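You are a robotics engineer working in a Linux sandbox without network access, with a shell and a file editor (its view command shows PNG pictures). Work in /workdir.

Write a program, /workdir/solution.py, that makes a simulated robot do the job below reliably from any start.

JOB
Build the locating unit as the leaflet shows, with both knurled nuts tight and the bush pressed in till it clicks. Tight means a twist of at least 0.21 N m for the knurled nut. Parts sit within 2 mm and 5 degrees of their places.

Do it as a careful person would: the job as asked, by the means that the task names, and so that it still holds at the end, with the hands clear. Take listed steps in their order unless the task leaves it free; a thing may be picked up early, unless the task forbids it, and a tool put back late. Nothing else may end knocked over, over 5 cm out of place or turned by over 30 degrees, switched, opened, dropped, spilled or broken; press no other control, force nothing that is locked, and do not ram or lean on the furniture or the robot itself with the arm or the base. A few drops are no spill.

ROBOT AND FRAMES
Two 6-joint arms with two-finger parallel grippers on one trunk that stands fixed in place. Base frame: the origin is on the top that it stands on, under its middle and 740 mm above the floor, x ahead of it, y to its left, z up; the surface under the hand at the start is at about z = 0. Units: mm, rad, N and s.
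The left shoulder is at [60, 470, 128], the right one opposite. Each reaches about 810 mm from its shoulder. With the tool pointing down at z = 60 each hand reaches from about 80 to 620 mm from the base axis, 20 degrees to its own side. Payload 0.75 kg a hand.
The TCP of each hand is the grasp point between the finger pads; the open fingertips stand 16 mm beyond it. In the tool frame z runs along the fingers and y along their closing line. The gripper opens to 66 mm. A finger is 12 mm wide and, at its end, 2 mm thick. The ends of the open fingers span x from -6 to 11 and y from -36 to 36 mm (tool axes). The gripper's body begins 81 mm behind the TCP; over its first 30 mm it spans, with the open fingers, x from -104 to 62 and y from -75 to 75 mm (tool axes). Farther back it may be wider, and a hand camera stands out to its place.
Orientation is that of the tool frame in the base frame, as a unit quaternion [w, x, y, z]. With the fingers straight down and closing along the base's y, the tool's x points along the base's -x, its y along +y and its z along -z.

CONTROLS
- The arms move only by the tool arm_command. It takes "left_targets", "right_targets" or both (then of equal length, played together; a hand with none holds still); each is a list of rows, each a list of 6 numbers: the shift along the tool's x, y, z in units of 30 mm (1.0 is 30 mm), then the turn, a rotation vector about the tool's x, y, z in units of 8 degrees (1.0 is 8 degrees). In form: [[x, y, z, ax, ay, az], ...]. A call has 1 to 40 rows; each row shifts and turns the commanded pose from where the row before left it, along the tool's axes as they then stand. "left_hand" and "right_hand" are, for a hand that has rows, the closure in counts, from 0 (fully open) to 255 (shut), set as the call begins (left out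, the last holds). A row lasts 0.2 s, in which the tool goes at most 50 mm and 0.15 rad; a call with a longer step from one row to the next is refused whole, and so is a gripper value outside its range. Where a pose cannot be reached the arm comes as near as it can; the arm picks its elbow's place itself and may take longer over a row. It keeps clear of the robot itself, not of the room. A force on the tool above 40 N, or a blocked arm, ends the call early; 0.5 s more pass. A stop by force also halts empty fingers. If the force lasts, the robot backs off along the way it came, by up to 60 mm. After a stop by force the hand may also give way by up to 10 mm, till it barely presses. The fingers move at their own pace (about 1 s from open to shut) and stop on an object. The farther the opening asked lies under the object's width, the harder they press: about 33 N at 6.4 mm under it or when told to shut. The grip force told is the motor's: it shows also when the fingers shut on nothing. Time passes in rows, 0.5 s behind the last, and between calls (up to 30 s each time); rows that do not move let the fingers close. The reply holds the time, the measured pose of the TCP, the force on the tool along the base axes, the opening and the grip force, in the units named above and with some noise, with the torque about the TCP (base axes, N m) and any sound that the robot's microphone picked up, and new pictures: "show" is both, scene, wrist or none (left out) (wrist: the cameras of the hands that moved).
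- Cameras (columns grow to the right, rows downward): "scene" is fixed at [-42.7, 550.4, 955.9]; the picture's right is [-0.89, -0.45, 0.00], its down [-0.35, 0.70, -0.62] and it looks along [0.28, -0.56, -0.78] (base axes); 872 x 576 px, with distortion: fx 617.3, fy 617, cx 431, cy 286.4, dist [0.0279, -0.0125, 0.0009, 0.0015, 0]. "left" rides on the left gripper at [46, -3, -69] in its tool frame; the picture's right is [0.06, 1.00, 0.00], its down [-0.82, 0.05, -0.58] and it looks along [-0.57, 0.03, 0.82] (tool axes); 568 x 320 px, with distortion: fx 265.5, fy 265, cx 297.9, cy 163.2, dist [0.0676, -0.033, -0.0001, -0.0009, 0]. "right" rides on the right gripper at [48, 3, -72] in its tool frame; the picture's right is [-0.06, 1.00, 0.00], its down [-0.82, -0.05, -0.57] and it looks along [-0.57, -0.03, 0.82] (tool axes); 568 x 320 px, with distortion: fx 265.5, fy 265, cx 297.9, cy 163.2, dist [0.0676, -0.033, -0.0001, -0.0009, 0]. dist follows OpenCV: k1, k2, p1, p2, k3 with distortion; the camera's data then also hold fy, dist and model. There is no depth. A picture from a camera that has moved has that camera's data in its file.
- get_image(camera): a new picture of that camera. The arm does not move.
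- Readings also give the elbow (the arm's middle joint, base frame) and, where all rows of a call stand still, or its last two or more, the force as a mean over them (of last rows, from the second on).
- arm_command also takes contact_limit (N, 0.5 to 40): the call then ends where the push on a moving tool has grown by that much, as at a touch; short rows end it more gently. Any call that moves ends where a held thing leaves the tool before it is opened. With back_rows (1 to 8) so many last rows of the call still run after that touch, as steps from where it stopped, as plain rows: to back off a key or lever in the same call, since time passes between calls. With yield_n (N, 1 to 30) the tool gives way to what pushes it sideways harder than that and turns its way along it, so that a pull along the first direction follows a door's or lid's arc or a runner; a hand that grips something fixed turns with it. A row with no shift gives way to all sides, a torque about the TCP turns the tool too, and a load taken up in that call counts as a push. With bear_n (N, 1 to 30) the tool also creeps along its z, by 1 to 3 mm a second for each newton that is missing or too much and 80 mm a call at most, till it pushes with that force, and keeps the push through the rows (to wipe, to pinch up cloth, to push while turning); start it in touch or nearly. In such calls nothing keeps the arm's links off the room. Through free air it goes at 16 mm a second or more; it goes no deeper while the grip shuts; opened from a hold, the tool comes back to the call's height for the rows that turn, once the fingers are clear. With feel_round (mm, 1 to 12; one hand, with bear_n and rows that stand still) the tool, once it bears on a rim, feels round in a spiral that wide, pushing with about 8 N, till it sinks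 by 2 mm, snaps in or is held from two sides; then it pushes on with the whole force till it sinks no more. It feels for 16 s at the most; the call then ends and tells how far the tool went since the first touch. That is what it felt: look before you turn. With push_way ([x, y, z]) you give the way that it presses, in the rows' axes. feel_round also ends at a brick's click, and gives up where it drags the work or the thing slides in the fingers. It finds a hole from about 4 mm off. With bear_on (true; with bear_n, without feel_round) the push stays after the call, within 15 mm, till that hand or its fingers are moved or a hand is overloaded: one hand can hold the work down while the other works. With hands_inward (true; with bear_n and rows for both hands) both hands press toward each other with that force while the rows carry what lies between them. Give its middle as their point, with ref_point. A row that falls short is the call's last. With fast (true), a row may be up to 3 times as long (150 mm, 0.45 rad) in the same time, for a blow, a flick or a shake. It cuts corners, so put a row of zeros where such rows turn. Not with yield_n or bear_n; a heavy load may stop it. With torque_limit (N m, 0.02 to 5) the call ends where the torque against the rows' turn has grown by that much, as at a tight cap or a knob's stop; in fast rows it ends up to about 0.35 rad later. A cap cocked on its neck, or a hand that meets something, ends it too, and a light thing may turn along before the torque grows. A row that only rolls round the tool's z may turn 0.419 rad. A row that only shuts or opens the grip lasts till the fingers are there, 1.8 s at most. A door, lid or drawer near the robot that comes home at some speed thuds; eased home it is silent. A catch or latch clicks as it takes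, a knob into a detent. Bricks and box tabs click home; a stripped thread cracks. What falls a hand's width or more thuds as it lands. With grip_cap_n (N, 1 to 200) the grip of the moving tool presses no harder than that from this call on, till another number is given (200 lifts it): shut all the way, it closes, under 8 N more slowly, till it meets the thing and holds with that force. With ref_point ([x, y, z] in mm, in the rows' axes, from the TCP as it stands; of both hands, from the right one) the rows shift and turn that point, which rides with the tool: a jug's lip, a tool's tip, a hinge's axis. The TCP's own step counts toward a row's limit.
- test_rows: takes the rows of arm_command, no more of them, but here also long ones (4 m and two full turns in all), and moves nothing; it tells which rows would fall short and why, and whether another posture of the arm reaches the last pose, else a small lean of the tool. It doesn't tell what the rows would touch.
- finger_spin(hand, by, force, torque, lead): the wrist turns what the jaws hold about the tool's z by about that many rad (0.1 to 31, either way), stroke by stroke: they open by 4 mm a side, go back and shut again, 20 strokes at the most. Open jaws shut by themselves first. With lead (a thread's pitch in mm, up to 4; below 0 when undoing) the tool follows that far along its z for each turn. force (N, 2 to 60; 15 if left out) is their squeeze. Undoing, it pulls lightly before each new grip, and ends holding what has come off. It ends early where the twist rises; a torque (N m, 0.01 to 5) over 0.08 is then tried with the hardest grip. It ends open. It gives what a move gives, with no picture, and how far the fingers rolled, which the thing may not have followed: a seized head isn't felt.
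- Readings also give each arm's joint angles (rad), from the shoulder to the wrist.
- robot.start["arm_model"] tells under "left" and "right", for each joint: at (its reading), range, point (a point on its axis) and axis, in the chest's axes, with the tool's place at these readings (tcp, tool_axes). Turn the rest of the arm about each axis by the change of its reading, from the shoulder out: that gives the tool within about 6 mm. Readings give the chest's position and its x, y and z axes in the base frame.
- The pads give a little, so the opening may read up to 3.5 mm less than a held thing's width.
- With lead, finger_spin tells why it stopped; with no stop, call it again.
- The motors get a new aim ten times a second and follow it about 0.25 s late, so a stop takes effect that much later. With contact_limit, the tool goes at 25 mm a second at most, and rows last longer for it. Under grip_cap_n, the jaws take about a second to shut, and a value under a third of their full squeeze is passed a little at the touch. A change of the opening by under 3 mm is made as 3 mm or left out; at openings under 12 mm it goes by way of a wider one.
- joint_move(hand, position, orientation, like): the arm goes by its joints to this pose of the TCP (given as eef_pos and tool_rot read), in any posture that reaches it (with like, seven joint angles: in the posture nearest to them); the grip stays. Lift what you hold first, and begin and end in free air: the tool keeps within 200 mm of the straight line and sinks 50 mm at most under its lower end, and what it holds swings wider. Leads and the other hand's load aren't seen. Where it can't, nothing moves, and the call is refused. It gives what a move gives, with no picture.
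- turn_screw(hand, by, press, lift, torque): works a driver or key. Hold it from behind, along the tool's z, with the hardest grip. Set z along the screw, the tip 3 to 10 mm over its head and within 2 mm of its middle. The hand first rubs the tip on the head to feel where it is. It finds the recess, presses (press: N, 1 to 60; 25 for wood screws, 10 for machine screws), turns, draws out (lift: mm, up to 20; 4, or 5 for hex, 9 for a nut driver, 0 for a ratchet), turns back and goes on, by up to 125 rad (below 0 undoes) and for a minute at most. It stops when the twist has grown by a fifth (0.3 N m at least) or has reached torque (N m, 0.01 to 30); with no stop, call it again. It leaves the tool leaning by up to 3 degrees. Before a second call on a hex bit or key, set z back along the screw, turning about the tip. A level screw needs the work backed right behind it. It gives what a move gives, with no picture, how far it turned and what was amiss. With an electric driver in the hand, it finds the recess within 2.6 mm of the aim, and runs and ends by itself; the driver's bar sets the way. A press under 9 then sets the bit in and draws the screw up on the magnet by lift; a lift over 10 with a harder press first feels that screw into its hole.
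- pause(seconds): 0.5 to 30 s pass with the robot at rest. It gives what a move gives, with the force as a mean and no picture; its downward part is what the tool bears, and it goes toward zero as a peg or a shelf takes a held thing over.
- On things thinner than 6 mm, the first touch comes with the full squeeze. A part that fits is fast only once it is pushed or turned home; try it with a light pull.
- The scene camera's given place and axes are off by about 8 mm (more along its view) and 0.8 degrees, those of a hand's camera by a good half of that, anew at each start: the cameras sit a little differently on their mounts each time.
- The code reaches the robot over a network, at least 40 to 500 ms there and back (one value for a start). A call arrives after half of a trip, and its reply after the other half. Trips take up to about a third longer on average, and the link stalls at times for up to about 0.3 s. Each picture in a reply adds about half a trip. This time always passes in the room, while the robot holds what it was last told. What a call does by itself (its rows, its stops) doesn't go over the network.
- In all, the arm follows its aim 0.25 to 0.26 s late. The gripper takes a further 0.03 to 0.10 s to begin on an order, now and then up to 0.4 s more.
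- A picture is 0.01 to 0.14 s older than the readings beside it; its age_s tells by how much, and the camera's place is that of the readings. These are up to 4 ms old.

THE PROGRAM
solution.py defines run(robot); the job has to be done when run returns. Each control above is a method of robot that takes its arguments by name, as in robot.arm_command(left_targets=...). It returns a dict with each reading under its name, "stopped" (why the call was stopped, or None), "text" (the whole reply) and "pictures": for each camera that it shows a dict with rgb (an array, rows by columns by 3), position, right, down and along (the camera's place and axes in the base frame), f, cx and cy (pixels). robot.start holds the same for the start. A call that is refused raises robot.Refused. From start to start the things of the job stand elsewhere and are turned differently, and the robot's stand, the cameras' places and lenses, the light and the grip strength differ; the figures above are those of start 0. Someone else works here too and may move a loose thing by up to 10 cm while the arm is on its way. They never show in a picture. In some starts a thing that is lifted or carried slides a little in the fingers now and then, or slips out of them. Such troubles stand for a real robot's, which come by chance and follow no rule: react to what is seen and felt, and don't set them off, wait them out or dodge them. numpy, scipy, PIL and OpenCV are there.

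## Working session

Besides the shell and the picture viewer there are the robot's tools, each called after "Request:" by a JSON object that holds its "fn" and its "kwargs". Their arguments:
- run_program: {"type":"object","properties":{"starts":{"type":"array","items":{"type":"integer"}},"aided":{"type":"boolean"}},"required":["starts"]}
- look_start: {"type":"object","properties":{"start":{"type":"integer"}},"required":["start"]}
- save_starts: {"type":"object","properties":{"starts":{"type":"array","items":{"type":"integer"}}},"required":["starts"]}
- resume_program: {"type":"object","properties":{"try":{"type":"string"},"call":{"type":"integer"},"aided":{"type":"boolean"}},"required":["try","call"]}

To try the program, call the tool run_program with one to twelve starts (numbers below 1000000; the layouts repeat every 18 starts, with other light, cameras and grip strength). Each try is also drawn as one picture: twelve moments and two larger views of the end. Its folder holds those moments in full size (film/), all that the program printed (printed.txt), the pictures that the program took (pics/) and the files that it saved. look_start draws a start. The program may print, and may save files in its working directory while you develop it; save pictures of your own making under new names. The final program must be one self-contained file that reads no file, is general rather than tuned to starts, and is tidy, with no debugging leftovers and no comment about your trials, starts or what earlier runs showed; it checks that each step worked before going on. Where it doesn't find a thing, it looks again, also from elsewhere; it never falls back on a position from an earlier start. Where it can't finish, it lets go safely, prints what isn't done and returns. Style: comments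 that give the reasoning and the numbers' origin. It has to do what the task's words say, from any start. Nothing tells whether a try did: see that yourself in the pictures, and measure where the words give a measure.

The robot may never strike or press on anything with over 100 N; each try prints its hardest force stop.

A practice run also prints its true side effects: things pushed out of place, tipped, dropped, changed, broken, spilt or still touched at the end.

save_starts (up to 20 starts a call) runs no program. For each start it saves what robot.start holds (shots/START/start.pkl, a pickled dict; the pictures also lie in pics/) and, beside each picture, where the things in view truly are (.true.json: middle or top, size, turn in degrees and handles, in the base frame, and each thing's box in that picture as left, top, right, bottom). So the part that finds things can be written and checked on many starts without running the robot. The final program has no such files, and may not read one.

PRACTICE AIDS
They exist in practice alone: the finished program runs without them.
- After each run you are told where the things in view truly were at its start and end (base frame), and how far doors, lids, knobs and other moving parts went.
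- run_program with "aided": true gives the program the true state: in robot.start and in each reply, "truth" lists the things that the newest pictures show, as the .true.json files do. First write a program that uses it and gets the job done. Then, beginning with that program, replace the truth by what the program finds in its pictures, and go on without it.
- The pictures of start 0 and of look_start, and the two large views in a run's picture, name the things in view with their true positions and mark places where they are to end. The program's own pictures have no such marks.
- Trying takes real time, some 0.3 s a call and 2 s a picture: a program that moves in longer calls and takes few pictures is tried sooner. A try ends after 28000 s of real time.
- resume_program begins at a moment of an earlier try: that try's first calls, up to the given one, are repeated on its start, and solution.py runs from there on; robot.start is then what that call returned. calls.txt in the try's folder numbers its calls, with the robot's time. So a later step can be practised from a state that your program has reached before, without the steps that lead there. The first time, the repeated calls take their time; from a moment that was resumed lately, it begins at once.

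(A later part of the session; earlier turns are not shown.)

```bash
cd /workdir && cat src/d_world.py
```

```text
# ---------------------------------------------------------------------------------------------- the estimate

class Thing:
    """Something with an uncertain pose relative to its parent (None for the robot's base frame)."""

    def __init__(self, kind=None):
        self.kind, self.shape = kind, SHAPES.get(kind, Shape())
        self.parent, self.local, self.slots = None, np.eye(4), None

    @property
    def pose(self):
        return self.local if self.parent is None else self.parent.pose @ self.local

    def twists(self):
        """How an error in each of its six values moves it, as twists in the base frame."""
        return adjoint(self.pose)

    def correct(self, step):
        self.local = moved(self.local, step)


class Joints(Thing):
    """An arm's end. Its six values are the joints' offsets from their readings, which stay nearly constant."""

    def __init__(self, hand):
        super().__init__()
        self.hand, self.reading, self.offsets = hand, np.zeros(6), np.zeros(6)

    @property
    def pose(self):
        return forward(self.hand, self.reading + self.offsets)

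    def twists(self):
        axes, points, _ = links(self.hand, self.reading + self.offsets)
        return np.c_[np.cross(points, axes), axes].T

    def correct(self, step):
        self.offsets = self.offsets + step


def spread(across, up, tilt, turn):
    """Standard deviations of a pose: sideways and along its z in mm, tilt and turn in degrees."""
    return np.array([across, across, up, tilt * DEG, tilt * DEG, turn * DEG])


class World:
    """One Kalman filter over the arms, the cameras and all things that have been found."""

    # What no number of edges makes up for: a model's small errors and the lens's.
    FIT_FLOOR = np.diag(spread(0.12, 0.2, 0.12, 0.08) ** 2)

    def __init__(self):
        self.things, self.covariance = [], np.zeros((0, 0))
        self.wood = {}

    def put(self, thing, local, deviations, parent=None):
        """Enters a thing, or forgets what was known of it."""
        if thing.slots is None:
            thing.slots = slice(len(self.covariance), len(self.covariance) + 6)
            self.covariance = np.pad(self.covariance, (0, 6))
        if thing not in self.things:
            self.things.append(thing)
        thing.local, thing.parent = local, parent
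        self.fade(thing, 0, deviations)
        return thing

    def fade(self, thing, keep, deviations, about=np.eye(4)):
        """Keeps a share of a thing's error and adds new uncertainty, with turns about a point of the thing."""
        self.covariance[thing.slots] *= keep
        self.covariance[:, thing.slots] *= keep
        self.covariance[thing.slots, thing.slots] += adjoint(about) * np.square(deviations) @ adjoint(about).T

    def drop(self, thing):
        if thing in self.things:
            self.things.remove(thing)

    def all(self, kind):
        return [thing for thing in self.things if thing.kind == kind]

    def solids(self, frame=np.eye(4), without=()):
        into = inverse(frame)
        placed = [(into @ thing.pose, thing.shape.solids) for thing in self.things if thing not in without]
        return Solids([(where @ middle, half, is_round) for where, solids in placed + [(into, STAND)]
                       for middle, half, is_round in solids])

    def relative(self, camera, thing):
        """A thing's pose in a camera, how it depends on the filter's values, and its covariance."""
        jacobian = np.zeros((6, len(self.covariance)))
        for link, sign in ((thing, 1), (camera, -1)):
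            while link is not None:
                jacobian[:, link.slots] += sign * link.twists()
                link = link.parent
        jacobian = adjoint(inverse(thing.pose)) @ jacobian
        return inverse(camera.pose) @ thing.pose, jacobian, jacobian @ self.covariance @ jacobian.T + self.FIT_FLOOR

    def absorb(self, thing, match):
        """The filter's update, repeated because the first corrections of the joints are large."""
        soften = np.linalg.inv(np.eye(6) + match.information @ self.FIT_FLOOR)
        information, pull = soften @ match.information, soften @ match.pull
        total = np.zeros(len(self.covariance))
        for _ in range(3):
            expected, jacobian, _ = self.relative(match.view.camera, thing)
            shared = self.covariance @ jacobian.T
            gain = shared @ np.linalg.inv(np.eye(6) + information @ jacobian @ shared)
            step = gain @ (pull - information @ (between(match.pose, expected) - jacobian @ total)) - total
            total += step
            for each in self.things:
                each.correct(step[each.slots])
        self.covariance = self.covariance - gain @ information @ shared.T
        self.covariance = (self.covariance + self.covariance.T) / 2

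    def view(self, picture, camera):
        """Prepares a picture. Colours are judged against the wood in each camera's first, wide picture."""
        view = View(picture, camera)
        if camera not in self.wood:
            tints = view.tints[view.valid > 0]
            wooden = (tints[:, 0] > 0.1) & (tints[:, 0] < 0.5) & (tints[:, 1] < -0.18) & (tints[:, 1] > -0.7) & (tints[:, 2] > 4.2)
            self.wood[camera] = np.median(tints[wooden if wooden.any() else ~wooden], axis=0)
        view.wood = self.wood[camera]
        return view

    def match(self, view, thing, shape=None):
        """Fits a thing near where it is expected, as widely as that is uncertain. Nothing is changed yet."""
        shape = shape or thing.shape
        expected, _, covariance = self.relative(view.camera, thing)
        others = self.solids(view.camera.pose, without=[thing])
        pixel = max(expected[2, 3], 50) / view.focal[0]
        deviations = np.sqrt(np.diag(covariance))
        radius = min(3 * deviations[:2].max(), 120)
        swing = 2.5 * deviations[5] if shape.period else 0
        starts = [expected]
        if radius + swing * shape.radius > 6 * pixel and expected[2, 3] > 50:
            # Turn and height are stepped so that the outline shifts by some five pixels from one to the next.
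            span = shape.radius / pixel / 5
            turns = np.linspace(-swing, swing, 2 * min(round(swing * span), 5) + 1) if swing * span > 0.5 else [0]
            rise = 2.5 * deviations[2]
            count = min(round(rise / np.linalg.norm(expected[:3, 3]) * span), 6)
            tried = [expected @ pose((0, 0, up), rot_z(turn)) for turn in turns
                     for up in (np.linspace(-rise, rise, 2 * count + 1) if count else [0])]
            starts += [start for _, start in best_shifts(view, shape, tried, expected[:3, :2].T, radius)[:6]]
        blur = radius + 3 * (deviations[2] + deviations[3:5].max() * shape.radius)
        matches = [Match(view, shape, start, expected, covariance, others, np.clip(blur / pixel, 3, 8)) for start in starts]
        return max(matches, key=lambda match: match.merit)

    def track(self, view, thing, shape=None, quality=0.5):
        """Updates a thing from a view if it is there."""
        match = self.match(view, thing, shape)
        found = match.convincing and match.quality > quality
        if found:
            self.absorb(thing, match)
        return found

    def track_held(self, view, part, pinch):
        """Updates a part that is pinched at a point along its y. It may have slid on the pads or swung between them."""
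        self.fade(part, 1, SLIDE / 12, pinch)
        steady = self.match(view, part)
        expected, _, covariance = self.relative(view.camera, part)
        covariance = covariance + adjoint(pinch) * SLIDE ** 2 @ adjoint(pinch).T
        swung = [expected @ pinch @ pose(rotation=rot_y(swing * DEG)) @ inverse(pinch) for swing in range(-20, 21, 4)]
        starts = swung[3:8] + [start for _, start in best_shifts(view, part.shape, swung, expected[:3, [0, 2]].T, 8)[:4]]
        others = self.solids(view.camera.pose, without=[part])
        slid = max((Match(view, part.shape, start, expected, covariance, others, 8) for start in starts), key=lambda match: match.merit)
        if slid.convincing and slid.rims > max(steady.rims + 0.2, 0.55):
            print(f'    SLID {between(expected @ pinch, slid.pose @ pinch).round(2)} rims {steady.rims:.2f} -> {slid.rims:.2f}')
            self.fade(part, 1, SLIDE, pinch)
            self.absorb(part, slid)
        elif steady.convincing:
            self.absorb(part, steady)
        else:
            print(f'    held part unseen q {steady.quality:.2f} {slid.quality:.2f} c {steady.colour:.2f} seen {steady.seen:.2f}')

    def rests(self, kind, place):
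        """The heights at which a thing of this kind can stand at a place, the likeliest first."""
        for thing in self.all('board'):
            if thing.shape.body.distance(apply(inverse(thing.pose), [(*place, BOARD_TOP / 2)]))[0] < 0:
                return KEPT_AT.get(kind, []) + [BOARD_TOP]
        return [RAIL_TOP, 0.0] if 'shim' in kind else [0.0]

    def search(self, view, kind, farthest, astray):
        """Looks for one more thing of a kind, up to a distance; one that is astray may rest at any of its heights.

        Gives the matches that convince, the best first.
        """
        shape, into = SHAPES[kind], inverse(view.camera.pose)
        radius = 0.4 * shape.radius + 15 if shape.period else 22
        eye = view.camera.pose[:3, 3]
        others = self.solids(view.camera.pose)
        proposals = []
        for place in LEAFLET_SEEDS if kind == 'leaflet' else self._seeds(view, shape, farthest):
            # Turning in steps that shift its far end by 8 mm keeps an outline within the blur of the coarse search.
            turns = np.arange(0, shape.period, 8 / shape.radius) if shape.period else [heading(eye[:2] - place)]
            if kind == 'leaflet':
                turns = np.arange(-0.5, 0.5, 0.05)
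            for height in self.rests(kind, place)[:None if astray else 1]:
                starts = [into @ pose((*place, height), rot_z(turn)) for turn in turns]
                proposals += best_shifts(view, shape, starts, into[:3, :2].T, radius)[:2]
        proposals = [start for _, start in sorted(proposals, key=lambda entry: -entry[0]) if self._stands_free(shape, start, others)]
        matches = []
        for start in proposals[:12]:
            covariance = self._covariance_at(view.camera, view.camera.pose @ start) + np.diag(RESTING ** 2)
            match = Match(view, shape, start, start, covariance, others, 6)
            heights = self.rests(kind, (view.camera.pose @ match.pose)[:2, 3])
            match.rest = round((view.camera.pose @ start)[2, 3])
            # The leaflet is too big for one picture, but a corner with two clean edges tells enough.
            enough = match.seen > 0.18 and match.quality > 0.85 if kind == 'leaflet' else match.seen > 0.4 and match.quality > 0.65
            if match.convincing and enough and match.rest in heights and self._stands_free(shape, match.pose, others):
                matches.append((match.merit - 0.06 * heights.index(match.rest), match))
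        return [match for _, match in sorted(matches, key=lambda entry: -entry[0])]

    @staticmethod
    def _stands_free(shape, where, others):
        """Nothing known may lie on the line of sight to its top, or a stud could pass for a dowel behind it."""
        top = apply(where, (0, 0, shape.height + 1))
        sight = top - unit(top) * np.arange(0, 150, 4)[:, None]
        return others.distance(np.vstack([sight, apply(where, (0, 0, shape.height / 2))])).min() > 0.9

    def _seeds(self, view, shape, farthest):
        """Round things are sought all over the top; for the others only the best patches of their colour are tried."""
        spacing = 5 if shape.period else 30
        places = np.dstack(np.meshgrid(np.arange(-90, 760, spacing), np.arange(-640, 641, spacing), indexing='ij')).astype(float)
        middle = shape.skin.mean(0)
        points = apply(inverse(view.camera.pose), np.dstack([places + (middle[0], 0), np.full(places.shape[:2], middle[2] + 8)]))
        in_sight = view.shows(points) & (np.linalg.norm(points, axis=2) < farthest)
        if not shape.period:
            return places[cv2.dilate(in_sight.astype(np.uint8), np.ones((3, 3))) * (points[..., 2] > 40) > 0]
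        like, size = sample(view.like(shape.colour), view.project(points)) * in_sight, shape.radius / 3 / spacing
        patch = cv2.GaussianBlur(like, (0, 0), size) - 0.7 * cv2.GaussianBlur(like, (0, 0), 2.5 * size)
        peaks = (patch == cv2.dilate(patch, np.ones((int(2 * size) | 1,) * 2))) & (patch > 0.08)
        return places[peaks][np.argsort(-patch[peaks])[:8]]

    def _covariance_at(self, camera, where):
        """How uncertain a known pose is as a camera sees it."""
        probe = Thing()
        probe.local, probe.slots = where, slice(0, 6)
        _, jacobian, _ = self.relative(camera, probe)
        jacobian[:, probe.slots] -= np.eye(6)
        return jacobian @ self.covariance @ jacobian.T

    def enter(self, thing, match):
        """Enters a thing that was found, flat on what it rests on."""
        where = match.view.camera.pose @ match.pose
        self.put(thing, pose((*where[:2, 3], match.rest), rot_z(heading(where[:3, 0]))), RESTING * (3, 3, 1, 1, 1, 2))
        self.absorb(thing, match)
        return thing


LEAFLET_SEEDS = np.array([(x, y) for x in range(400, 800, 120) for y in range(-420, 421, 120)])
# How far a part may get out of place in the fingers; the pads allow no more than a slide and a swing.
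SLIDE = np.array([3, 0.5, 3, 0.7 * DEG, 7 * DEG, 0.7 * DEG])
# A thing that rests somewhere is level and at a known height; its place and turn are free.
RESTING = spread(10, 0.3, 0.2, 10)
# On the parts board, the dowels stand in holes and the washers lie on posts.
KEPT_AT = {'dowel': [5.0], 'washer': [34.0]}
```

```bash
cd /workdir && cat src/e_arm.py src/f_plan.py
```

```text
# ---------------------------------------------------------------------------------------------- moving an arm

class Trouble(Exception):
    """A step can't go on as planned."""


def quaternion_matrix(q):
    w, axis = q[0], np.array(q[1:], float)
    return cv2.Rodrigues(unit(axis) * 2 * np.arctan2(np.linalg.norm(axis), w))[0]


def camera_pose(picture):
    u, _, v = np.linalg.svd(np.array([picture['right'], picture['down'], picture['along']]).T)
    return pose(picture['position'], u @ v)


def gripper_points(width):
    """Points on the gripper (tool frame) and the room that each needs. The fingertips' corners come first."""
    points = []
    # The fingers taper: their depth, their span in x, and their inner and outer faces from the opening.
    for z, low, high, inner, outer in ((15.5, -6, 9, 0, 2.5), (8, -6, 11, 0, 5.5), (0, -7, 12, 1, 9), (-9, -10, 14, 2, 13),
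                                       (-18, -13, 16, 3, 18), (-30, -18, 22, 4, 30), (-45, -22, 25, 6, 40), (-62, -24, 25, 6, 42)):
        points += [(x, side * (width / 2 + y), z, 0 if z > -20 else 4)
                   for side in (-1, 1) for y in (inner, outer) for x in (low, (low + high) / 2, high)]
    points += [(x, y, -81, 10) for x in (-28, 0, 28) for y in np.linspace(-75, 75, 9)]
    points += [(x, y, -71, 10) for x in (42, 60) for y in (-18, 0, 18)]
    points += [(x, y, -94, 10) for x in (-104, -85, -65, -45) for y in (-20, 0, 20)]
    points += [(x, 0, z, 35) for x, z in ((-85, -120), (-40, -130), (30, -115), (0, -160), (0, -200))]
    return np.array(points, float)


def ease(hand, q):
    """How far joint readings are from the nearest limit, in rad; below zero they are out of bounds.

    The ranges are those of arm_model, less a margin for friction. The elbow must stay bent, the wrist off
    its singular straight, and the robot refuses to swing an arm more than 77 degrees toward its mast.
    """
    inward = q[0] if hand == 'right' else -q[0]
    return min(75.5 * DEG - inward, inward + 1.2, 1.17 - q[1], q[1] + 1.6, q[2] - 0.5, 2.9 - q[2],
               2.0 - abs(q[3]), q[4] - 0.3, 2.12 - q[4], 2.97 - abs(q[5]))


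class Arm:
    """Moves one arm to true poses and keeps its part of the filter up to date."""

    # What the joint offsets leave unexplained; it changes over some 150 mm of travel.
    SLACK = spread(0.4, 0.5, 0.12, 0.12)

    def __init__(self, robot, world, hand):
        self.robot, self.world, self.hand = robot, world, hand
        self.joints = world.put(Joints(hand), np.eye(4), np.array([2, 2, 2, 3, 3, 5]) * DEG)
        self.tool = world.put(Thing(), np.eye(4), self.SLACK, self.joints)
        mount = inverse(self._read_pose(robot.start)) @ camera_pose(robot.start['pictures'][hand])
        self.camera = world.put(Thing(), mount, spread(4.5, 9, 0.45, 0.45), self.tool)
        self.joints.reading = joints_for(hand, self._read_pose(robot.start))
        self.held, self.way, self.bias = None, np.zeros(6), np.zeros(6)
        self.note(robot.start)
        self._lose_track()

    def _read_pose(self, reply):
        return pose(reply[self.hand + '_eef_pos'], quaternion_matrix(reply[self.hand + '_tool_rot']))

    def note(self, reply):
        """Takes in a reply's readings."""
        reading = joints_for(self.hand, self._read_pose(reply))
        way = np.abs(reading - self.joints.reading) @ (450, 450, 300, 150, 150, 50) / 150
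        keep = np.exp(-way / 2)
        self.tool.local = moved(np.eye(4), keep * between(np.eye(4), self.tool.local))
        self.world.fade(self.tool, keep, np.sqrt(1 - keep ** 2) * self.SLACK)
        self.world.fade(self.joints, 1, np.full(6, 0.02 * DEG * np.sqrt(way)))
        self.joints.reading, self.reply, self.width = reading, reply, reply[self.hand + '_width']

    def _lose_track(self):
        """Rows add to the commanded pose, which can't be read; some calls change it by an unknown amount."""
        self.goal, self.command, self.on_track = self.joints.reading, self._read_pose(self.reply), False
        self.way, self.bias = np.zeros(6), self._friction(self.goal)[0]

    def regain_track(self):
        """A joint move to where the arm is sets the commanded pose outright. For free air only."""
        if not self.on_track:
            place, rotation = (list(self.reply[self.hand + name]) for name in ('_eef_pos', '_tool_rot'))
            like = list(self.reply[self.hand + '_joint angles'])
            try:
                reply = self.robot.joint_move(hand=self.hand, position=place, orientation=rotation, like=like)
            except self.robot.Refused:
                return
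            self._lose_track()
            self.on_track = not reply['stopped']
            self.note(reply)

    def reading_for(self, tool):
        return (joints_for(self.hand, tool @ inverse(self.tool.local)) - self.joints.offsets + np.pi) % (2 * np.pi) - np.pi

    def pose_at(self, reading):
        return forward(self.hand, reading + self.joints.offsets) @ self.tool.local

    @property
    def aim(self):
        """Where the tool is meant to be."""
        return self.pose_at(self.goal)

    def _friction(self, q):
        """How far each joint sags under gravity, and how far friction makes it trail; fitted to test moves."""
        _, points, tool = links(self.hand, q)
        elbow, wrist, hand = (np.hypot(*(p - SHOULDER[self.hand])[:2]) for p in (points[2], points[3], tool[:3, 3] - 100 * tool[:3, 2]))
        moment = 9.81e-3 * (0.5 * elbow * np.sign(q[1] + ELBOW_OFFSET) + 0.5 * wrist + 0.9 * hand)
        return np.array([0, 3.2 * moment, 6, 0, 3, 0]) * 1e-3, np.array([2.5, 1.9 * moment + 4.5, 6.5, 3, 3, 3]) * 1e-3

    def follow(self, path, opening=None, look=False, **options):
        """Leads the joints through a list of readings, a row or more for each. Gives a view if asked."""
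        commands = []
        for q in path:
            self.way = np.where(abs(q - self.goal) > 4e-4, np.sign(q - self.goal), self.way)
            sag, trail = self._friction(q)
            self.goal = q
            commands.append(q - sag + self.way * trail + self.bias)
        rows, last = [], joints_for(self.hand, self.command)
        for q in commands:
            # A row that only rolls the wrist may be nearly three times as long as another.
            most = 0.41 if abs(q - last)[:5].max() < 1e-7 else 0.14
            for count in itertools.count(int(abs(q - last).max() / 0.41) + 1):
                poses = [self.command] + [forward(self.hand, last + (q - last) * (i + 1) / count) for i in range(count)]
                steps = np.array([between(a, b) for a, b in zip(poses, poses[1:])])
                if np.linalg.norm(steps[:, :3], axis=1).max() < 40 and np.linalg.norm(steps[:, 3:], axis=1).max() < most:
                    break
            rows += (steps / np.repeat([30, 8 * DEG], 3)).round(6).tolist()
            self.command, last = poses[-1], q
        rows += [[0.0] * 6] * (2 if look else 1)
        if opening is not None:
            options[self.hand + '_hand'] = int(np.clip(round(255 * (1 - opening / 66.4)), 0, 255))
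        for first in range(0, len(rows), 40):
            show = 'wrist' if look and first + 40 >= len(rows) else 'none'
            reply = self.robot.arm_command(**{self.hand + '_targets': rows[first:first + 40]}, show=show, **options)
            self.note(reply)
            if reply['stopped'] or 'out of reach' in reply['text']:
                self._lose_track()
                raise Trouble(f"the {self.hand} arm was stopped: {reply['stopped'] or 'out of reach'}")
        return self._view(reply) if look else None

    def _view(self, reply):
        view = self.world.view(reply['pictures'][self.hand], self.camera)
        view.mask_fingers(inverse(self.camera.local), self.width)
        return view

    def find_fingers(self, view):
        """Corrects the camera's mount on the fingers. Only a clean fit counts, as they have inner edges too."""
        self.world.track(view.with_fingers(), self.tool, fingers(self.width), quality=0.87)
        view.mask_fingers(inverse(self.camera.local), self.width)

    def look(self):
        return self.follow([], look=True)

    def line(self, start, end, step):
        """Readings along a straight line between two tool poses."""
        twist = between(start, end)
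        count = int(max(np.linalg.norm(twist[:3]), 300 * np.linalg.norm(twist[3:])) / step) + 1
        return [self.reading_for(moved(start, twist * (i + 1) / count)) for i in range(count)]

    def glide(self, target, step=3, **options):
        return self.follow(self.line(self.aim, target, step), **options)

    def approach(self, target, beyond=0, **options):
        """Comes down on a pose from 14 mm over it, and on by so much.

        Where a joint sticks depends on how it came, so each is brought in over a fresh stroke and always the
        same way; the error that is left then repeats itself and can be taken out.
        """
        over = self.reading_for(raised(target, 14))
        run_up = np.where(self.reading_for(target) - over < -2e-3, -1, 1) * np.array([6, 0, 0, 12, 0, 12]) * 1e-3
        path = self.line(self.aim, self.pose_at(over - run_up), 15) + [over - run_up, over - run_up / 2, over]
        return self.follow(path + self.line(raised(target, 14), raised(target, -beyond), 3.5), **options)

    def learn(self):
        """Takes out most of the error that the last move in free air has left; the rest of it is chance."""
        self.bias = self.bias + 0.7 * np.clip(self.goal - self.joints.reading, -0.025, 0.025)

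    def roll(self, angle, **options):
        """Rolls the wrist to a reading, with the other joints as they are."""
        return self.follow([self.goal, np.r_[self.goal[:5], angle]], **options)

    @property
    def twist(self):
        """The torque against a clockwise roll. It comes from the roll's own motor, which has little friction."""
        return -np.dot(self.reply[self.hand + '_wrist_torque'], self._read_pose(self.reply)[:3, 2])

    def room(self, tool, width, solids, cargo=None):
        """The least free room around the gripper, and around what it holds, at a pose."""
        points = gripper_points(width) if cargo is None else np.vstack([gripper_points(width), cargo])
        places = apply(tool, points[:, :3])
        return (np.minimum(solids.distance(places), places[:, 2] + 2) - points[:, 3]).min()

    def within_reach(self, tool):
        """The pose itself, or the same place with the tool leaning out as far as the reach needs."""
        out = tool[:2, 3] - SHOULDER[self.hand][:2]
        for lean in np.arange(0, 50, 2) * DEG:
            leant = pose(tool[:3, 3], cv2.Rodrigues(np.r_[unit(out)[::-1] * (1, -1), 0] * lean)[0] @ tool[:3, :3])
            if self.reading_for(leant)[2] > 0.55:
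                break
        return leant

    def _upright_path(self, tool, height):
        """Readings from a pose straight up to a height."""
        rises = np.linspace(0, max(height - tool[2, 3], 0), int(max(height - tool[2, 3], 0) / 18) + 2)
        return [self.reading_for(self.within_reach(raised(tool, rise))) for rise in rises]

    def travel(self, target, **options):
        """Goes up, across and down to a pose, at the lowest height that keeps well clear of everything."""
        solids, cargo = self.world.solids(without=[self.held]), None
        if self.held:
            edges = apply(self.held.local, self.held.shape.fixed_edges[::4, :3])
            cargo = np.c_[edges, np.zeros(len(edges))]
        width, routes = max(self.width, options.get('opening', 0)), []
        for height, tuck in itertools.product((0, 110, 140, 170, 200, 240, 290), (0, 0.5)):
            up, down = self._upright_path(self.aim, height), self._upright_path(target, height)[::-1]
            # Tucking the arm in on the way takes the hand past the leaflet.
            count = int((abs(down[0] - up[-1]) * (500, 500, 400, 250, 250, 240)).max() / 30) + 2
            shares = np.linspace(0, 1, count)[:, None]
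            across = up[-1] + shares * (down[0] - up[-1]) + tuck * np.sin(np.pi * shares) * (0, -0.6, 0.6, 0, 0, 0)
            finer = np.vstack([across, (across[1:] + across[:-1]) / 2])
            room = min(self.room(self.pose_at(q), width, solids, cargo) for q in finer)
            routes.append((room, up + list(across[1:-1]) + down))
            if room > 18:
                break
        room, path = max(routes, key=lambda route: route[0])
        if room < 4:
            raise Trouble(f'the {self.hand} arm has no free way')
        self.bias = np.zeros(6)
        return self.follow([q for before, q in zip([self.goal] + path, path) if abs(q - before).max() > 1e-4], **options)

    def park(self):
        """Out to the arm's own side, clear of the other arm."""
        side = 1 if self.hand == 'left' else -1
        target = pose(SHOULDER[self.hand] + (210, side * 110, 200), rot_z(side * 0.48) @ DOWN)
        if np.linalg.norm(self.aim[:3, 3] - target[:3, 3]) > 40:
            self.travel(target)

    def viewpoints(self, target, distance, tilt, turns):
        """Tool poses that show a place over the fingertips, from so far off and at that tilt from straight above."""
        sight = unit(np.array([-0.33, 0, 0.94]))
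        out = heading(np.array(target[:2]) - SHOULDER[self.hand][:2])
        solids = self.world.solids(without=[self.held])
        for turn in turns:
            for lean in np.arange(0, 40, 5) * DEG:
                rotation = rot_z(out) @ rot_y(-lean) @ rot_z(turn * DEG) @ rot_y((19 - tilt) * DEG) @ DOWN
                tool = pose(target - rotation @ (self.camera.local[:3, 3] + distance * sight), rotation)
                if ease(self.hand, self.reading_for(tool)) > 0.03 and self.room(tool, 66, solids) > 25:
                    yield tool
                    break


# ---------------------------------------------------------------------------------------------- choosing a grasp

# For each part: the width that the fingers close on, the height on the part where they touch, and how far
# their tips reach past that point.
GRIPS = {
    'dowel': (12, 55, 8), 'riser': (40, 21, 8), 'blue shim': (40, 2.5, 4), 'red shim': (40, 1.5, 4),
    'retainer': (40, 8, 5), 'washer': (26, 2, 4), 'nut': (30, 12, 7), 'bush': (28, 15.5, 3.5),
    'ring': (34, 7, 4.5), 'pin': (22.6, 46, 8),
}
STROKE = 2.8    # a nut is spun by rolling the wrist from minus this to plus this
PLAY = 16    # the fingers open this much wider than a part


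def grasp(kind, lean):
    """The tool's pose in a part's frame. It leans about the closing line; with lean below 0 its camera is on top."""
    _, height, past = GRIPS[kind]
    # The pads' middle is 2 mm off the tool's axis, but a nut has to lie on that axis to be spun.
    return pose((0, 0, height), rot_y(-lean) @ DOWN) @ pose((0 if kind == 'nut' else -2, 0, past - 16))


class Plan:
    """Takes a part with one arm: the turn about the part's axis there and at its place, and the lean at both."""

    def __init__(self, cost, arm, lean, take_turn, place, put_turn):
        self.cost, self.arm, self.lean, self.take_turn, self.place, self.put_turn = cost, arm, lean, take_turn, place, put_turn


def best_turn(arm, kind, where, lean, solids, rise, least_room, roll=0.0):
    """(cost, turn) of the best way to have the hand on a part there, with a straight way up by rise; or None."""
    options = []
    for turn in np.arange(0, 2 * np.pi, SHAPES[kind].period or 10 * DEG):
        tool = where @ pose(rotation=rot_z(turn)) @ grasp(kind, lean)
        readings = [arm.reading_for(raised(tool, up)) for up in (0, rise)]
        margin = min(ease(arm.hand, q) for q in readings)
        if margin > 0 and abs(tool[2, 1]) < 0.12 and tool[2, 2] < -0.4:
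            tilt = np.arccos(-tool[2, 2]) / DEG
            # Leaning with the camera low gives a flat view, which tells least about where things are.
            cost = tilt / (15 if tool[2, 0] < 0 else 30) + max(0, 0.25 - margin) * 4
            cost += (1 if roll else 0.1) * abs(readings[0][5] - roll) + 0.5 * abs(readings[0][3])
            options.append((cost, turn, tool))
    # The part's foot should be in sight as it enters or leaves its seat.
    foot, best = SHAPES[kind].fixed_edges[SHAPES[kind].fixed_edges[:, 2] < 1.5, :3], None
    for cost, turn, tool in sorted(options, key=lambda option: option[0]):
        if best and cost > best[0]:
            break
        room = arm.room(raised(tool, 5), GRIPS[kind][0] + PLAY, solids)
        hidden = solids.hide(apply(raised(where, rise - 15), foot), apply(raised(tool, rise - 15), arm.camera.local[:3, 3]))
        cost += max(0, 10 - room) / 4 + 2 * hidden.mean()
        if room > least_room and (not best or cost < best[0]):
            best = cost, turn
    return best


def direct_plans(world, arms, part, start, place, rise, upright):
    """Ways to carry a part from a start to a place in one grasp, the best first."""
    solids, plans = world.solids(without=[part]), []
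    leans = [0] if upright else sorted(range(-65, 66, 5), key=abs)
    for lean, arm in itertools.product(np.array(leans) * DEG, arms):
        if plans and abs(lean / DEG) / 15 > min(plan.cost for plan in plans):
            break
        put = best_turn(arm, part.kind, place, lean, solids, rise, 2, -STROKE if upright else 0)
        take = put and best_turn(arm, part.kind, start, lean, solids, 45, 3)
        if take:
            plans.append(Plan(take[0] + put[0], arm, lean, take[1], place, put[1]))
    return sorted(plans, key=lambda plan: plan.cost)


def relay_plans(world, arms, part, place, rise, upright):
    """Ways to set a part down on the top where a hand can take it on to its place."""
    solids, plans = world.solids(without=[part]), []
    spots = np.array([(x, y, 5) for x in range(150, 480, 25) for y in range(-250, 251, 25)], float)
    free = solids.distance(spots) - part.shape.radius
    spots = spots[free > 28][np.argsort((np.linalg.norm(spots - place[:3, 3], axis=1) - 2 * np.minimum(free, 60))[free > 28])]
    for spot in spots[:25]:
        there = pose((*spot[:2], 0), place[:3, :3])
        onward = direct_plans(world, arms, part, there, place, rise, upright)
        first = onward and direct_plans(world, arms, part, part.pose, there, 30, False)
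        if first:
            first[0].cost += onward[0].cost
            plans.append(first[0])
            if len(plans) == 5:
                break
    return sorted(plans, key=lambda plan: plan.cost)
```

```bash
cd /workdir && cat src/g_job.py
```

```text
# ---------------------------------------------------------------------------------------------- the job

class Step:
    """A part's seat in the base's frame, and the height of its underside where it first meets the unit."""

    def __init__(self, kind, y, seat, entry):
        self.kind, self.entry, self.part = kind, entry, None
        self.seat = pose((0, y, seat), rot_z(np.pi / 2))


def leaflet_steps(side):
    """Of each pair, the one away from the parts board comes first, so that no part is carried over its twin."""
    return ([Step('dowel', y * DOWEL_Y, 4, BASE_TOP) for y in (side, -side)]
            + [Step(kind, 0, seat, STUD_TOP) for kind, seat in (('riser', 24), ('blue shim', 54), ('red shim', 59), ('retainer', 62))]
            + [Step('washer', y * STUD_Y, 76, STUD_TOP) for y in (side, -side)]
            + [Step('nut', y * STUD_Y, 80, STUD_TOP) for y in (side, -side)]
            + [Step('bush', 0, 62, 76), Step('ring', 0, 79, 79), Step('pin', 0, 64, 91)])


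WANTED = {'leaflet': 1, 'base': 1, 'board': 1, 'riser': 1, 'green shim': 1, 'blue shim': 1, 'red shim': 1,
          'retainer': 1, 'ring': 1, 'nut': 2, 'bush': 1, 'washer': 2, 'dowel': 2, 'pin': 1}
LANDMARKS = ('base', 'leaflet', 'board')
ON_BOARD = ('nut', 'bush', 'washer', 'dowel')
# Views of these places cover all of the top that the hands can reach.
TOP = [(180, -110), (420, -110), (180, 110), (420, 110), (250, 330), (450, 330), (180, -330), (450, -330)]


class Job:
    def __init__(self, robot):
        self.robot, self.world = robot, World()
        self.arms = [Arm(robot, self.world, hand) for hand in HANDS]
        self.steps = []

    @property
    def base(self):
        return self.world.all('base')[0]

    def use(self, arm):
        """One arm works at a time, with the other out of its way."""
        for other in self.arms:
            if other is not arm:
                other.park()
        return arm

    # ---- finding things

    def missing(self):
        return [kind for kind, count in WANTED.items() if len(self.world.all(kind)) < count]

    def discover(self, view, kinds, astray=False):
        for kind in kinds:
            while kind in self.missing():
                matches = self.world.search(view, kind, 900 if kind in LANDMARKS else 450, astray)
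                if not matches:
                    break
                thing = self.world.enter(Thing(kind), matches[0])
                print(f'    found {kind} {thing.pose[:3, 3].round()} q {matches[0].quality:.2f} c {matches[0].colour:.2f} seen {matches[0].seen:.2f} d {matches[0].pose[2, 3]:.0f}')
                if 'shim' in kind and matches[0].rest == RAIL_TOP:
                    self.world.put(Thing('rails'), raised(thing.pose, -RAIL_TOP), np.zeros(6))

    def overlook(self):
        """Finds the big things from a height that clears the leaflet, wherever it stands."""
        for (swing, radius), arm in itertools.product(((50, 380), (30, 380), (65, 340), (45, 460)), self.arms[::-1]):
            if not set(LANDMARKS) & set(self.missing()):
                break
            turn = rot_z(swing * DEG * (1 if arm.hand == 'right' else -1))
            tool = pose(SHOULDER[arm.hand] + turn @ (radius, 0, 210), turn @ rot_y(-12 * DEG) @ DOWN)
            view = self.use(arm).travel(tool, opening=66, look=True)
            arm.find_fingers(view)
            self.orient(view)
            self.discover(view, LANDMARKS)
        if 'base' in self.missing():
            raise Trouble('the base plate was not found')

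    def orient(self, view):
        """Corrects the arm's errors on the things that stand fast."""
        for landmark in self.world.all('base') + self.world.all('board'):
            self.world.track(view, landmark)

    def calibrate(self, arm):
        """Finds the arm's errors from views of the base, and its camera's mount from its fingers."""
        self.use(arm)
        centre, seen = self.base.pose[:3, 3] + (0, 0, BASE_TOP), 0
        for distance, tilt, turns in ((300, 15, (0, 40, -40)), (250, 30, (-70, -45)), (230, 5, (-140, -110)),
                                      (230, 20, (0, 20, -20)), (250, 30, (70, 45)), (230, 5, (140, 110)), (260, 15, (-20, 20))):
            for tool in itertools.islice(arm.viewpoints(centre, distance, tilt, turns), 1):
                view = arm.travel(tool, opening=66, look=True)
                arm.find_fingers(view)
                seen += self.world.track(view, self.base)
        if seen < 3:
            raise Trouble(f'the {arm.hand} camera could not make out the base')

    def survey(self, places, kinds, distance=300, astray=False):
        """Looks at places from above until nothing of these kinds is missing."""
        for place in places:
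            if not set(kinds) & set(self.missing()):
                return
            for arm in sorted(self.arms, key=lambda arm: np.linalg.norm(SHOULDER[arm.hand][:2] - place)):
                tool = next(arm.viewpoints(np.r_[place, 20], distance, 20, (0, 30, -30, 60, -60, 100, -100)), None)
                if tool is not None:
                    view = self.use(arm).travel(tool, opening=66, look=True)
                    self.orient(view)
                    self.discover(view, kinds, astray)
                    break

    def prepare(self):
        for arm in self.arms:
            arm.regain_track()
            arm.follow(arm.line(arm.aim, pose((*arm.aim[:2, 3], max(arm.aim[2, 3], 330)), arm.aim[:3, :3]), 20))
        self.overlook()
        for arm in self.arms:
            self.calibrate(arm)
        for board in self.world.all('board'):
            self.survey(apply(board.pose, [(-60, 0, 0), (60, 0, 0), (0, 40, 0)])[:, :2], ON_BOARD, 240)
        self.survey(TOP, list(WANTED))
        board = self.world.all('board')[0]
        self.steps = leaflet_steps(1 if self.base.pose[1, 1] * (self.base.pose[1, 3] - board.pose[1, 3]) > 0 else -1)

    def refind(self, part):
        """Looks for a part that is not where it was: first around that place, then everywhere."""
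        place = part.pose[:2, 3]
        self.world.drop(part)
        near = [place + shift for shift in ((0, 0), (-90, 0), (0, 90), (0, -90), (90, 0))]
        self.survey(near + TOP, [part.kind], 260, astray=True)

    # ---- handling parts

    def loose(self, kind):
        return [thing for thing in self.world.all(kind) if thing.parent is None]

    def plans(self, step):
        place = self.base.pose @ step.seat
        rise, upright, options = step.entry - step.seat[2, 3] + 19, step.kind == 'nut', []
        for part in self.loose(step.kind):
            options += [(plan, part) for plan in direct_plans(self.world, self.arms, part, part.pose, place, rise, upright)]
        if not options or min(plan.cost for plan, _ in options) > 7:
            for part in self.loose(step.kind):
                for plan in relay_plans(self.world, self.arms, part, place, rise, upright):
                    plan.cost += 3
                    options.append((plan, part))
        return sorted(options, key=lambda option: option[0].cost), place

    def take(self, plan, part):
        """Picks a part up. Tells whether it is in the hand."""
        arm, width = self.use(plan.arm), GRIPS[part.kind][0]
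        hold = pose(rotation=rot_z(plan.take_turn)) @ grasp(part.kind, plan.lean)
        for height in (90, 40):
            target = arm.within_reach(raised(part.pose @ hold, height))
            view = arm.travel(target, opening=width + PLAY, look=True) if height == 90 else arm.approach(target, look=True)
            self.world.fade(part, 1, spread(1, 0, 0, 1))
            if not self.world.track(view, part):
                self.refind(part)
                return False
        arm.learn()
        arm.approach(raised(part.pose @ hold, 25), beyond=17)
        arm.learn()
        arm.glide(part.pose @ hold)
        arm.follow([], opening=0)
        arm.follow([])
        if not -5 < arm.width - width < 2:
            arm.follow([], opening=width + PLAY)
            arm.glide(raised(arm.aim, 40), 8)
            self.refind(part)
            return False
        self.attach(arm, part, plan.take_turn, plan.lean)
        arm.bias = np.zeros(6)
        arm.glide(raised(arm.aim, 25))
        self.check_hold(arm, arm.glide(arm.within_reach(raised(arm.aim, 20)), 8, look=True))
        return True

    def attach(self, arm, part, turn, lean):
        """The fingers have centred the part and squared it to themselves; along them it is where it was."""
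        meant = inverse(grasp(part.kind, lean))
        slip = between(meant, inverse(arm.tool.pose) @ part.pose @ pose(rotation=rot_z(turn))) * (1, 0, 1, 0, 1, 0)
        self.world.put(part, moved(meant, slip), np.zeros(6), arm.tool)
        self.world.fade(part, 1, IN_HAND, pose((0, 0, GRIPS[part.kind][1])))
        arm.held = part

    def check_hold(self, arm, view):
        if arm.width < GRIPS[arm.held.kind][0] - 6:
            raise Trouble(f'the {arm.held.kind} has slipped out')
        self.world.track_held(view, arm.held, pose((0, 0, GRIPS[arm.held.kind][1])))

    def watch(self, arm, view):
        """Measures the held part and the unit in one view."""
        self.check_hold(arm, view)
        self.orient_on_unit(view)

    @staticmethod
    def tool_for(arm, place):
        """The tool's pose that brings the held part to a place."""
        return place @ inverse(arm.held.local)

    def set_down(self, arm, place):
        part = arm.held
        self.check_hold(arm, arm.travel(raised(self.tool_for(arm, place), 30), look=True))
        arm.approach(raised(self.tool_for(arm, place), 8))
        arm.learn()
        arm.glide(raised(self.tool_for(arm, place), -1.5), 2)
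        self.let_go(arm)
        self.world.put(part, pose((*part.pose[:2, 3], 0), rot_z(heading(part.pose[:3, 0]))), spread(2, 0.3, 0.2, 3))
        arm.glide(raised(arm.aim, 40), 6)

    def let_go(self, arm):
        arm.follow([], opening=GRIPS[arm.held.kind][0] + PLAY - 4)
        arm.held = None

    def insert(self, arm, step, turn):
        """Lines the held part up over its seat and lowers it in."""
        part, level = arm.held, step.seat[2, 3]

        def seat(height):
            return self.tool_for(arm, raised(self.base.pose @ step.seat, height - level) @ pose(rotation=rot_z(turn)))

        self.watch(arm, arm.travel(arm.within_reach(seat(step.entry + 35)), look=True))
        arm.learn()
        for attempt in range(4):
            for allowed in (0.7, 0.9, 1.1, 1.3, 1.5):
                self.watch(arm, arm.approach(seat(step.entry + 5), look=True))
                arm.learn()
                miss = between(seat(step.entry + 5) @ part.local, part.pose)
                print(f'    over the seat, off by {miss[:3].round(2)} mm {(miss[3:] / DEG).round(2)} deg')
                if np.linalg.norm(miss[:2]) < allowed and np.linalg.norm(miss[3:]) < 1.5 * DEG:
                    break
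            # The part is let go a little early where the fingers would meet the unit.
            solids, last = self.world.solids(without=[part]), step.entry - 4 if step.kind == 'nut' else level - 1.5
            while arm.room(seat(last), arm.width + 1, solids) < 0.8 and last < step.entry:
                last += 0.5
            for height in [*np.arange(step.entry - 5, last + 3, -10), last]:
                arm.glide(seat(height))
                print(f'    lowered to {height:.1f}, lag {part.pose[2, 3] - height:.2f}, off {between(seat(height) @ part.local, part.pose)[:2].round(2)}', arm.reply[arm.hand + '_contact_force'])
                for radius in (1.5, 2.5):
                    if part.pose[2, 3] > height + 3.5:
                        self.wiggle(arm, radius)
                        print(f'    wiggled, lag {part.pose[2, 3] - height:.2f}')
                if part.pose[2, 3] > height + 5:
                    break
            self.watch(arm, arm.look())
            miss = between(self.base.pose @ step.seat @ pose(rotation=rot_z(turn)), part.pose)
            print(f'    end: part at {miss.round(3)}')
            if miss[2] + level < last + 5 and np.linalg.norm(miss[:2]) < 2:
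                return
            arm.glide(seat(step.entry + 12))
        raise Trouble(f'the {step.kind} does not go in')

    @staticmethod
    def wiggle(arm, radius):
        """Circles the tool while it bears lightly, so that the part's chamfer finds the hole."""
        centre = arm.aim
        poses = [pose(radius * np.array([np.cos(a), np.sin(a), 0])) @ centre for a in np.arange(9) * np.pi / 4]
        arm.follow([arm.reading_for(each) for each in poses + [centre]])

    def tighten(self, arm, step):
        """Spins the nut down with a light grip, which slips harmlessly at the seat, and then pulls it tight."""
        nut = arm.held
        height = (inverse(self.base.pose) @ nut.pose)[2, 3]
        back = self.base.pose @ step.seat @ pose(rotation=rot_z(heading((inverse(self.base.pose @ step.seat) @ nut.pose)[:3, 0])))
        for stroke in range(12):
            arm.follow([], opening=0, grip_cap_n=10)
            arm.roll(STROKE)
            twist = arm.twist
            arm.held = None
            arm.follow([], opening=42)
            self.world.put(nut, raised(step.seat, height - 1.3 - step.seat[2, 3]), spread(0.5, 1.5, 1, 0.5), self.base)
            view = arm.roll(-STROKE, look=True)
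            self.orient_on_unit(view)
            found = self.world.track(view, nut)
            height = nut.local[2, 3]
            print(f'    stroke {stroke}: twist {twist:.2f} found {found} nut at {between(step.seat, nut.local).round(2)} tool off {between(arm.aim, arm.tool.pose)[:3].round(1)}')
            target = raised(back, max(height - step.seat[2, 3], 0) - 1) @ grasp('nut', 0)
            arm.follow([np.r_[arm.reading_for(target)[:5], -STROKE]])
            if twist > 0.12:
                break
        arm.follow([], opening=0, grip_cap_n=200)
        for _ in range(25):
            arm.roll(arm.goal[5] + 0.04)
            print(f'    twist {arm.twist:.2f} q6 {arm.joints.reading[5]:.3f} goal {arm.goal[5]:.3f}')
            if arm.twist > 0.5:
                break
        arm.follow([], opening=42)

    def orient_on_unit(self, view):
        for thing in [self.base] + [step.part for step in self.steps if step.part][-4:]:
            self.world.track(view, thing)

    def press(self, arm, step):
        """Presses on the bush's flange with the tips of the fingers."""
        centre = (self.base.pose @ step.seat)[:3, 3]
        tool = pose(centre + (0, 0, 17), arm.aim[:3, :3]) @ pose((-2, 0, -15.5))
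        arm.glide(raised(tool, 30), 8, opening=19.5)
        arm.approach(raised(tool, 16))
        arm.learn()
        arm.approach(raised(tool, 16), beyond=10)
        for depth in (0, 4, 8, 12, 16, 20, 24):
            arm.glide(raised(tool, -depth), 2)
            print('    press', depth, (arm.tool.pose[:3, 3] - tool[:3, 3]).round(2), arm.reply[arm.hand + '_contact_force'], arm.reply.get('sound'))
            if 'click' in arm.reply['text']:
                print(arm.reply['text'])
                break
        arm.glide(raised(tool, 30), 5)

    def do(self, step):
        for _ in range(8):
            options, place = self.plans(step)
            if not options:
                raise Trouble(f'no way to reach the {step.kind}')
            plan, part = options[0]
            print(f'{step.kind}: {plan.arm.hand} arm, lean {plan.lean / DEG:.0f}, cost {plan.cost:.1f}', '' if plan.place is place else 'by way of the top')
            arm = plan.arm
            if not self.take(plan, part):
                continue
            if plan.place is not place:
                self.set_down(arm, plan.place @ pose(rotation=rot_z(plan.put_turn)))
                continue
            self.insert(arm, step, plan.put_turn)
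            if step.kind == 'nut':
                self.tighten(arm, step)
            else:
                self.let_go(arm)
            self.world.put(part, step.seat, spread(0.5, 3, 1.5, 0.5), self.base)
            step.part = part
            view = arm.glide(arm.within_reach(raised(arm.aim, 35)), 5, look=True)
            arm.regain_track()
            self.world.track(view, self.base)
            print('    seated', self.world.track(view, part), between(step.seat, part.local).round(3))
            if step.kind == 'bush':
                self.press(arm, step)
                self.world.put(part, step.seat, spread(0.5, 3, 1.5, 0.5), self.base)
                view = arm.look()
                self.world.track(view, self.base)
                print('    seated', self.world.track(view, part), between(step.seat, part.local).round(3))
            return
        raise Trouble(f'the {step.kind} could not be fitted')


# How well a part's pose in the hand is known before a picture of it.
IN_HAND = np.array([1.2, 0.4, 1.0, 0.8 * DEG, 1.2 * DEG, 0.8 * DEG])


def run(robot):
    job = Job(robot)
    job.prepare()
    for step in job.steps:
        job.do(step)
    for arm in job.arms:
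        arm.park()
```

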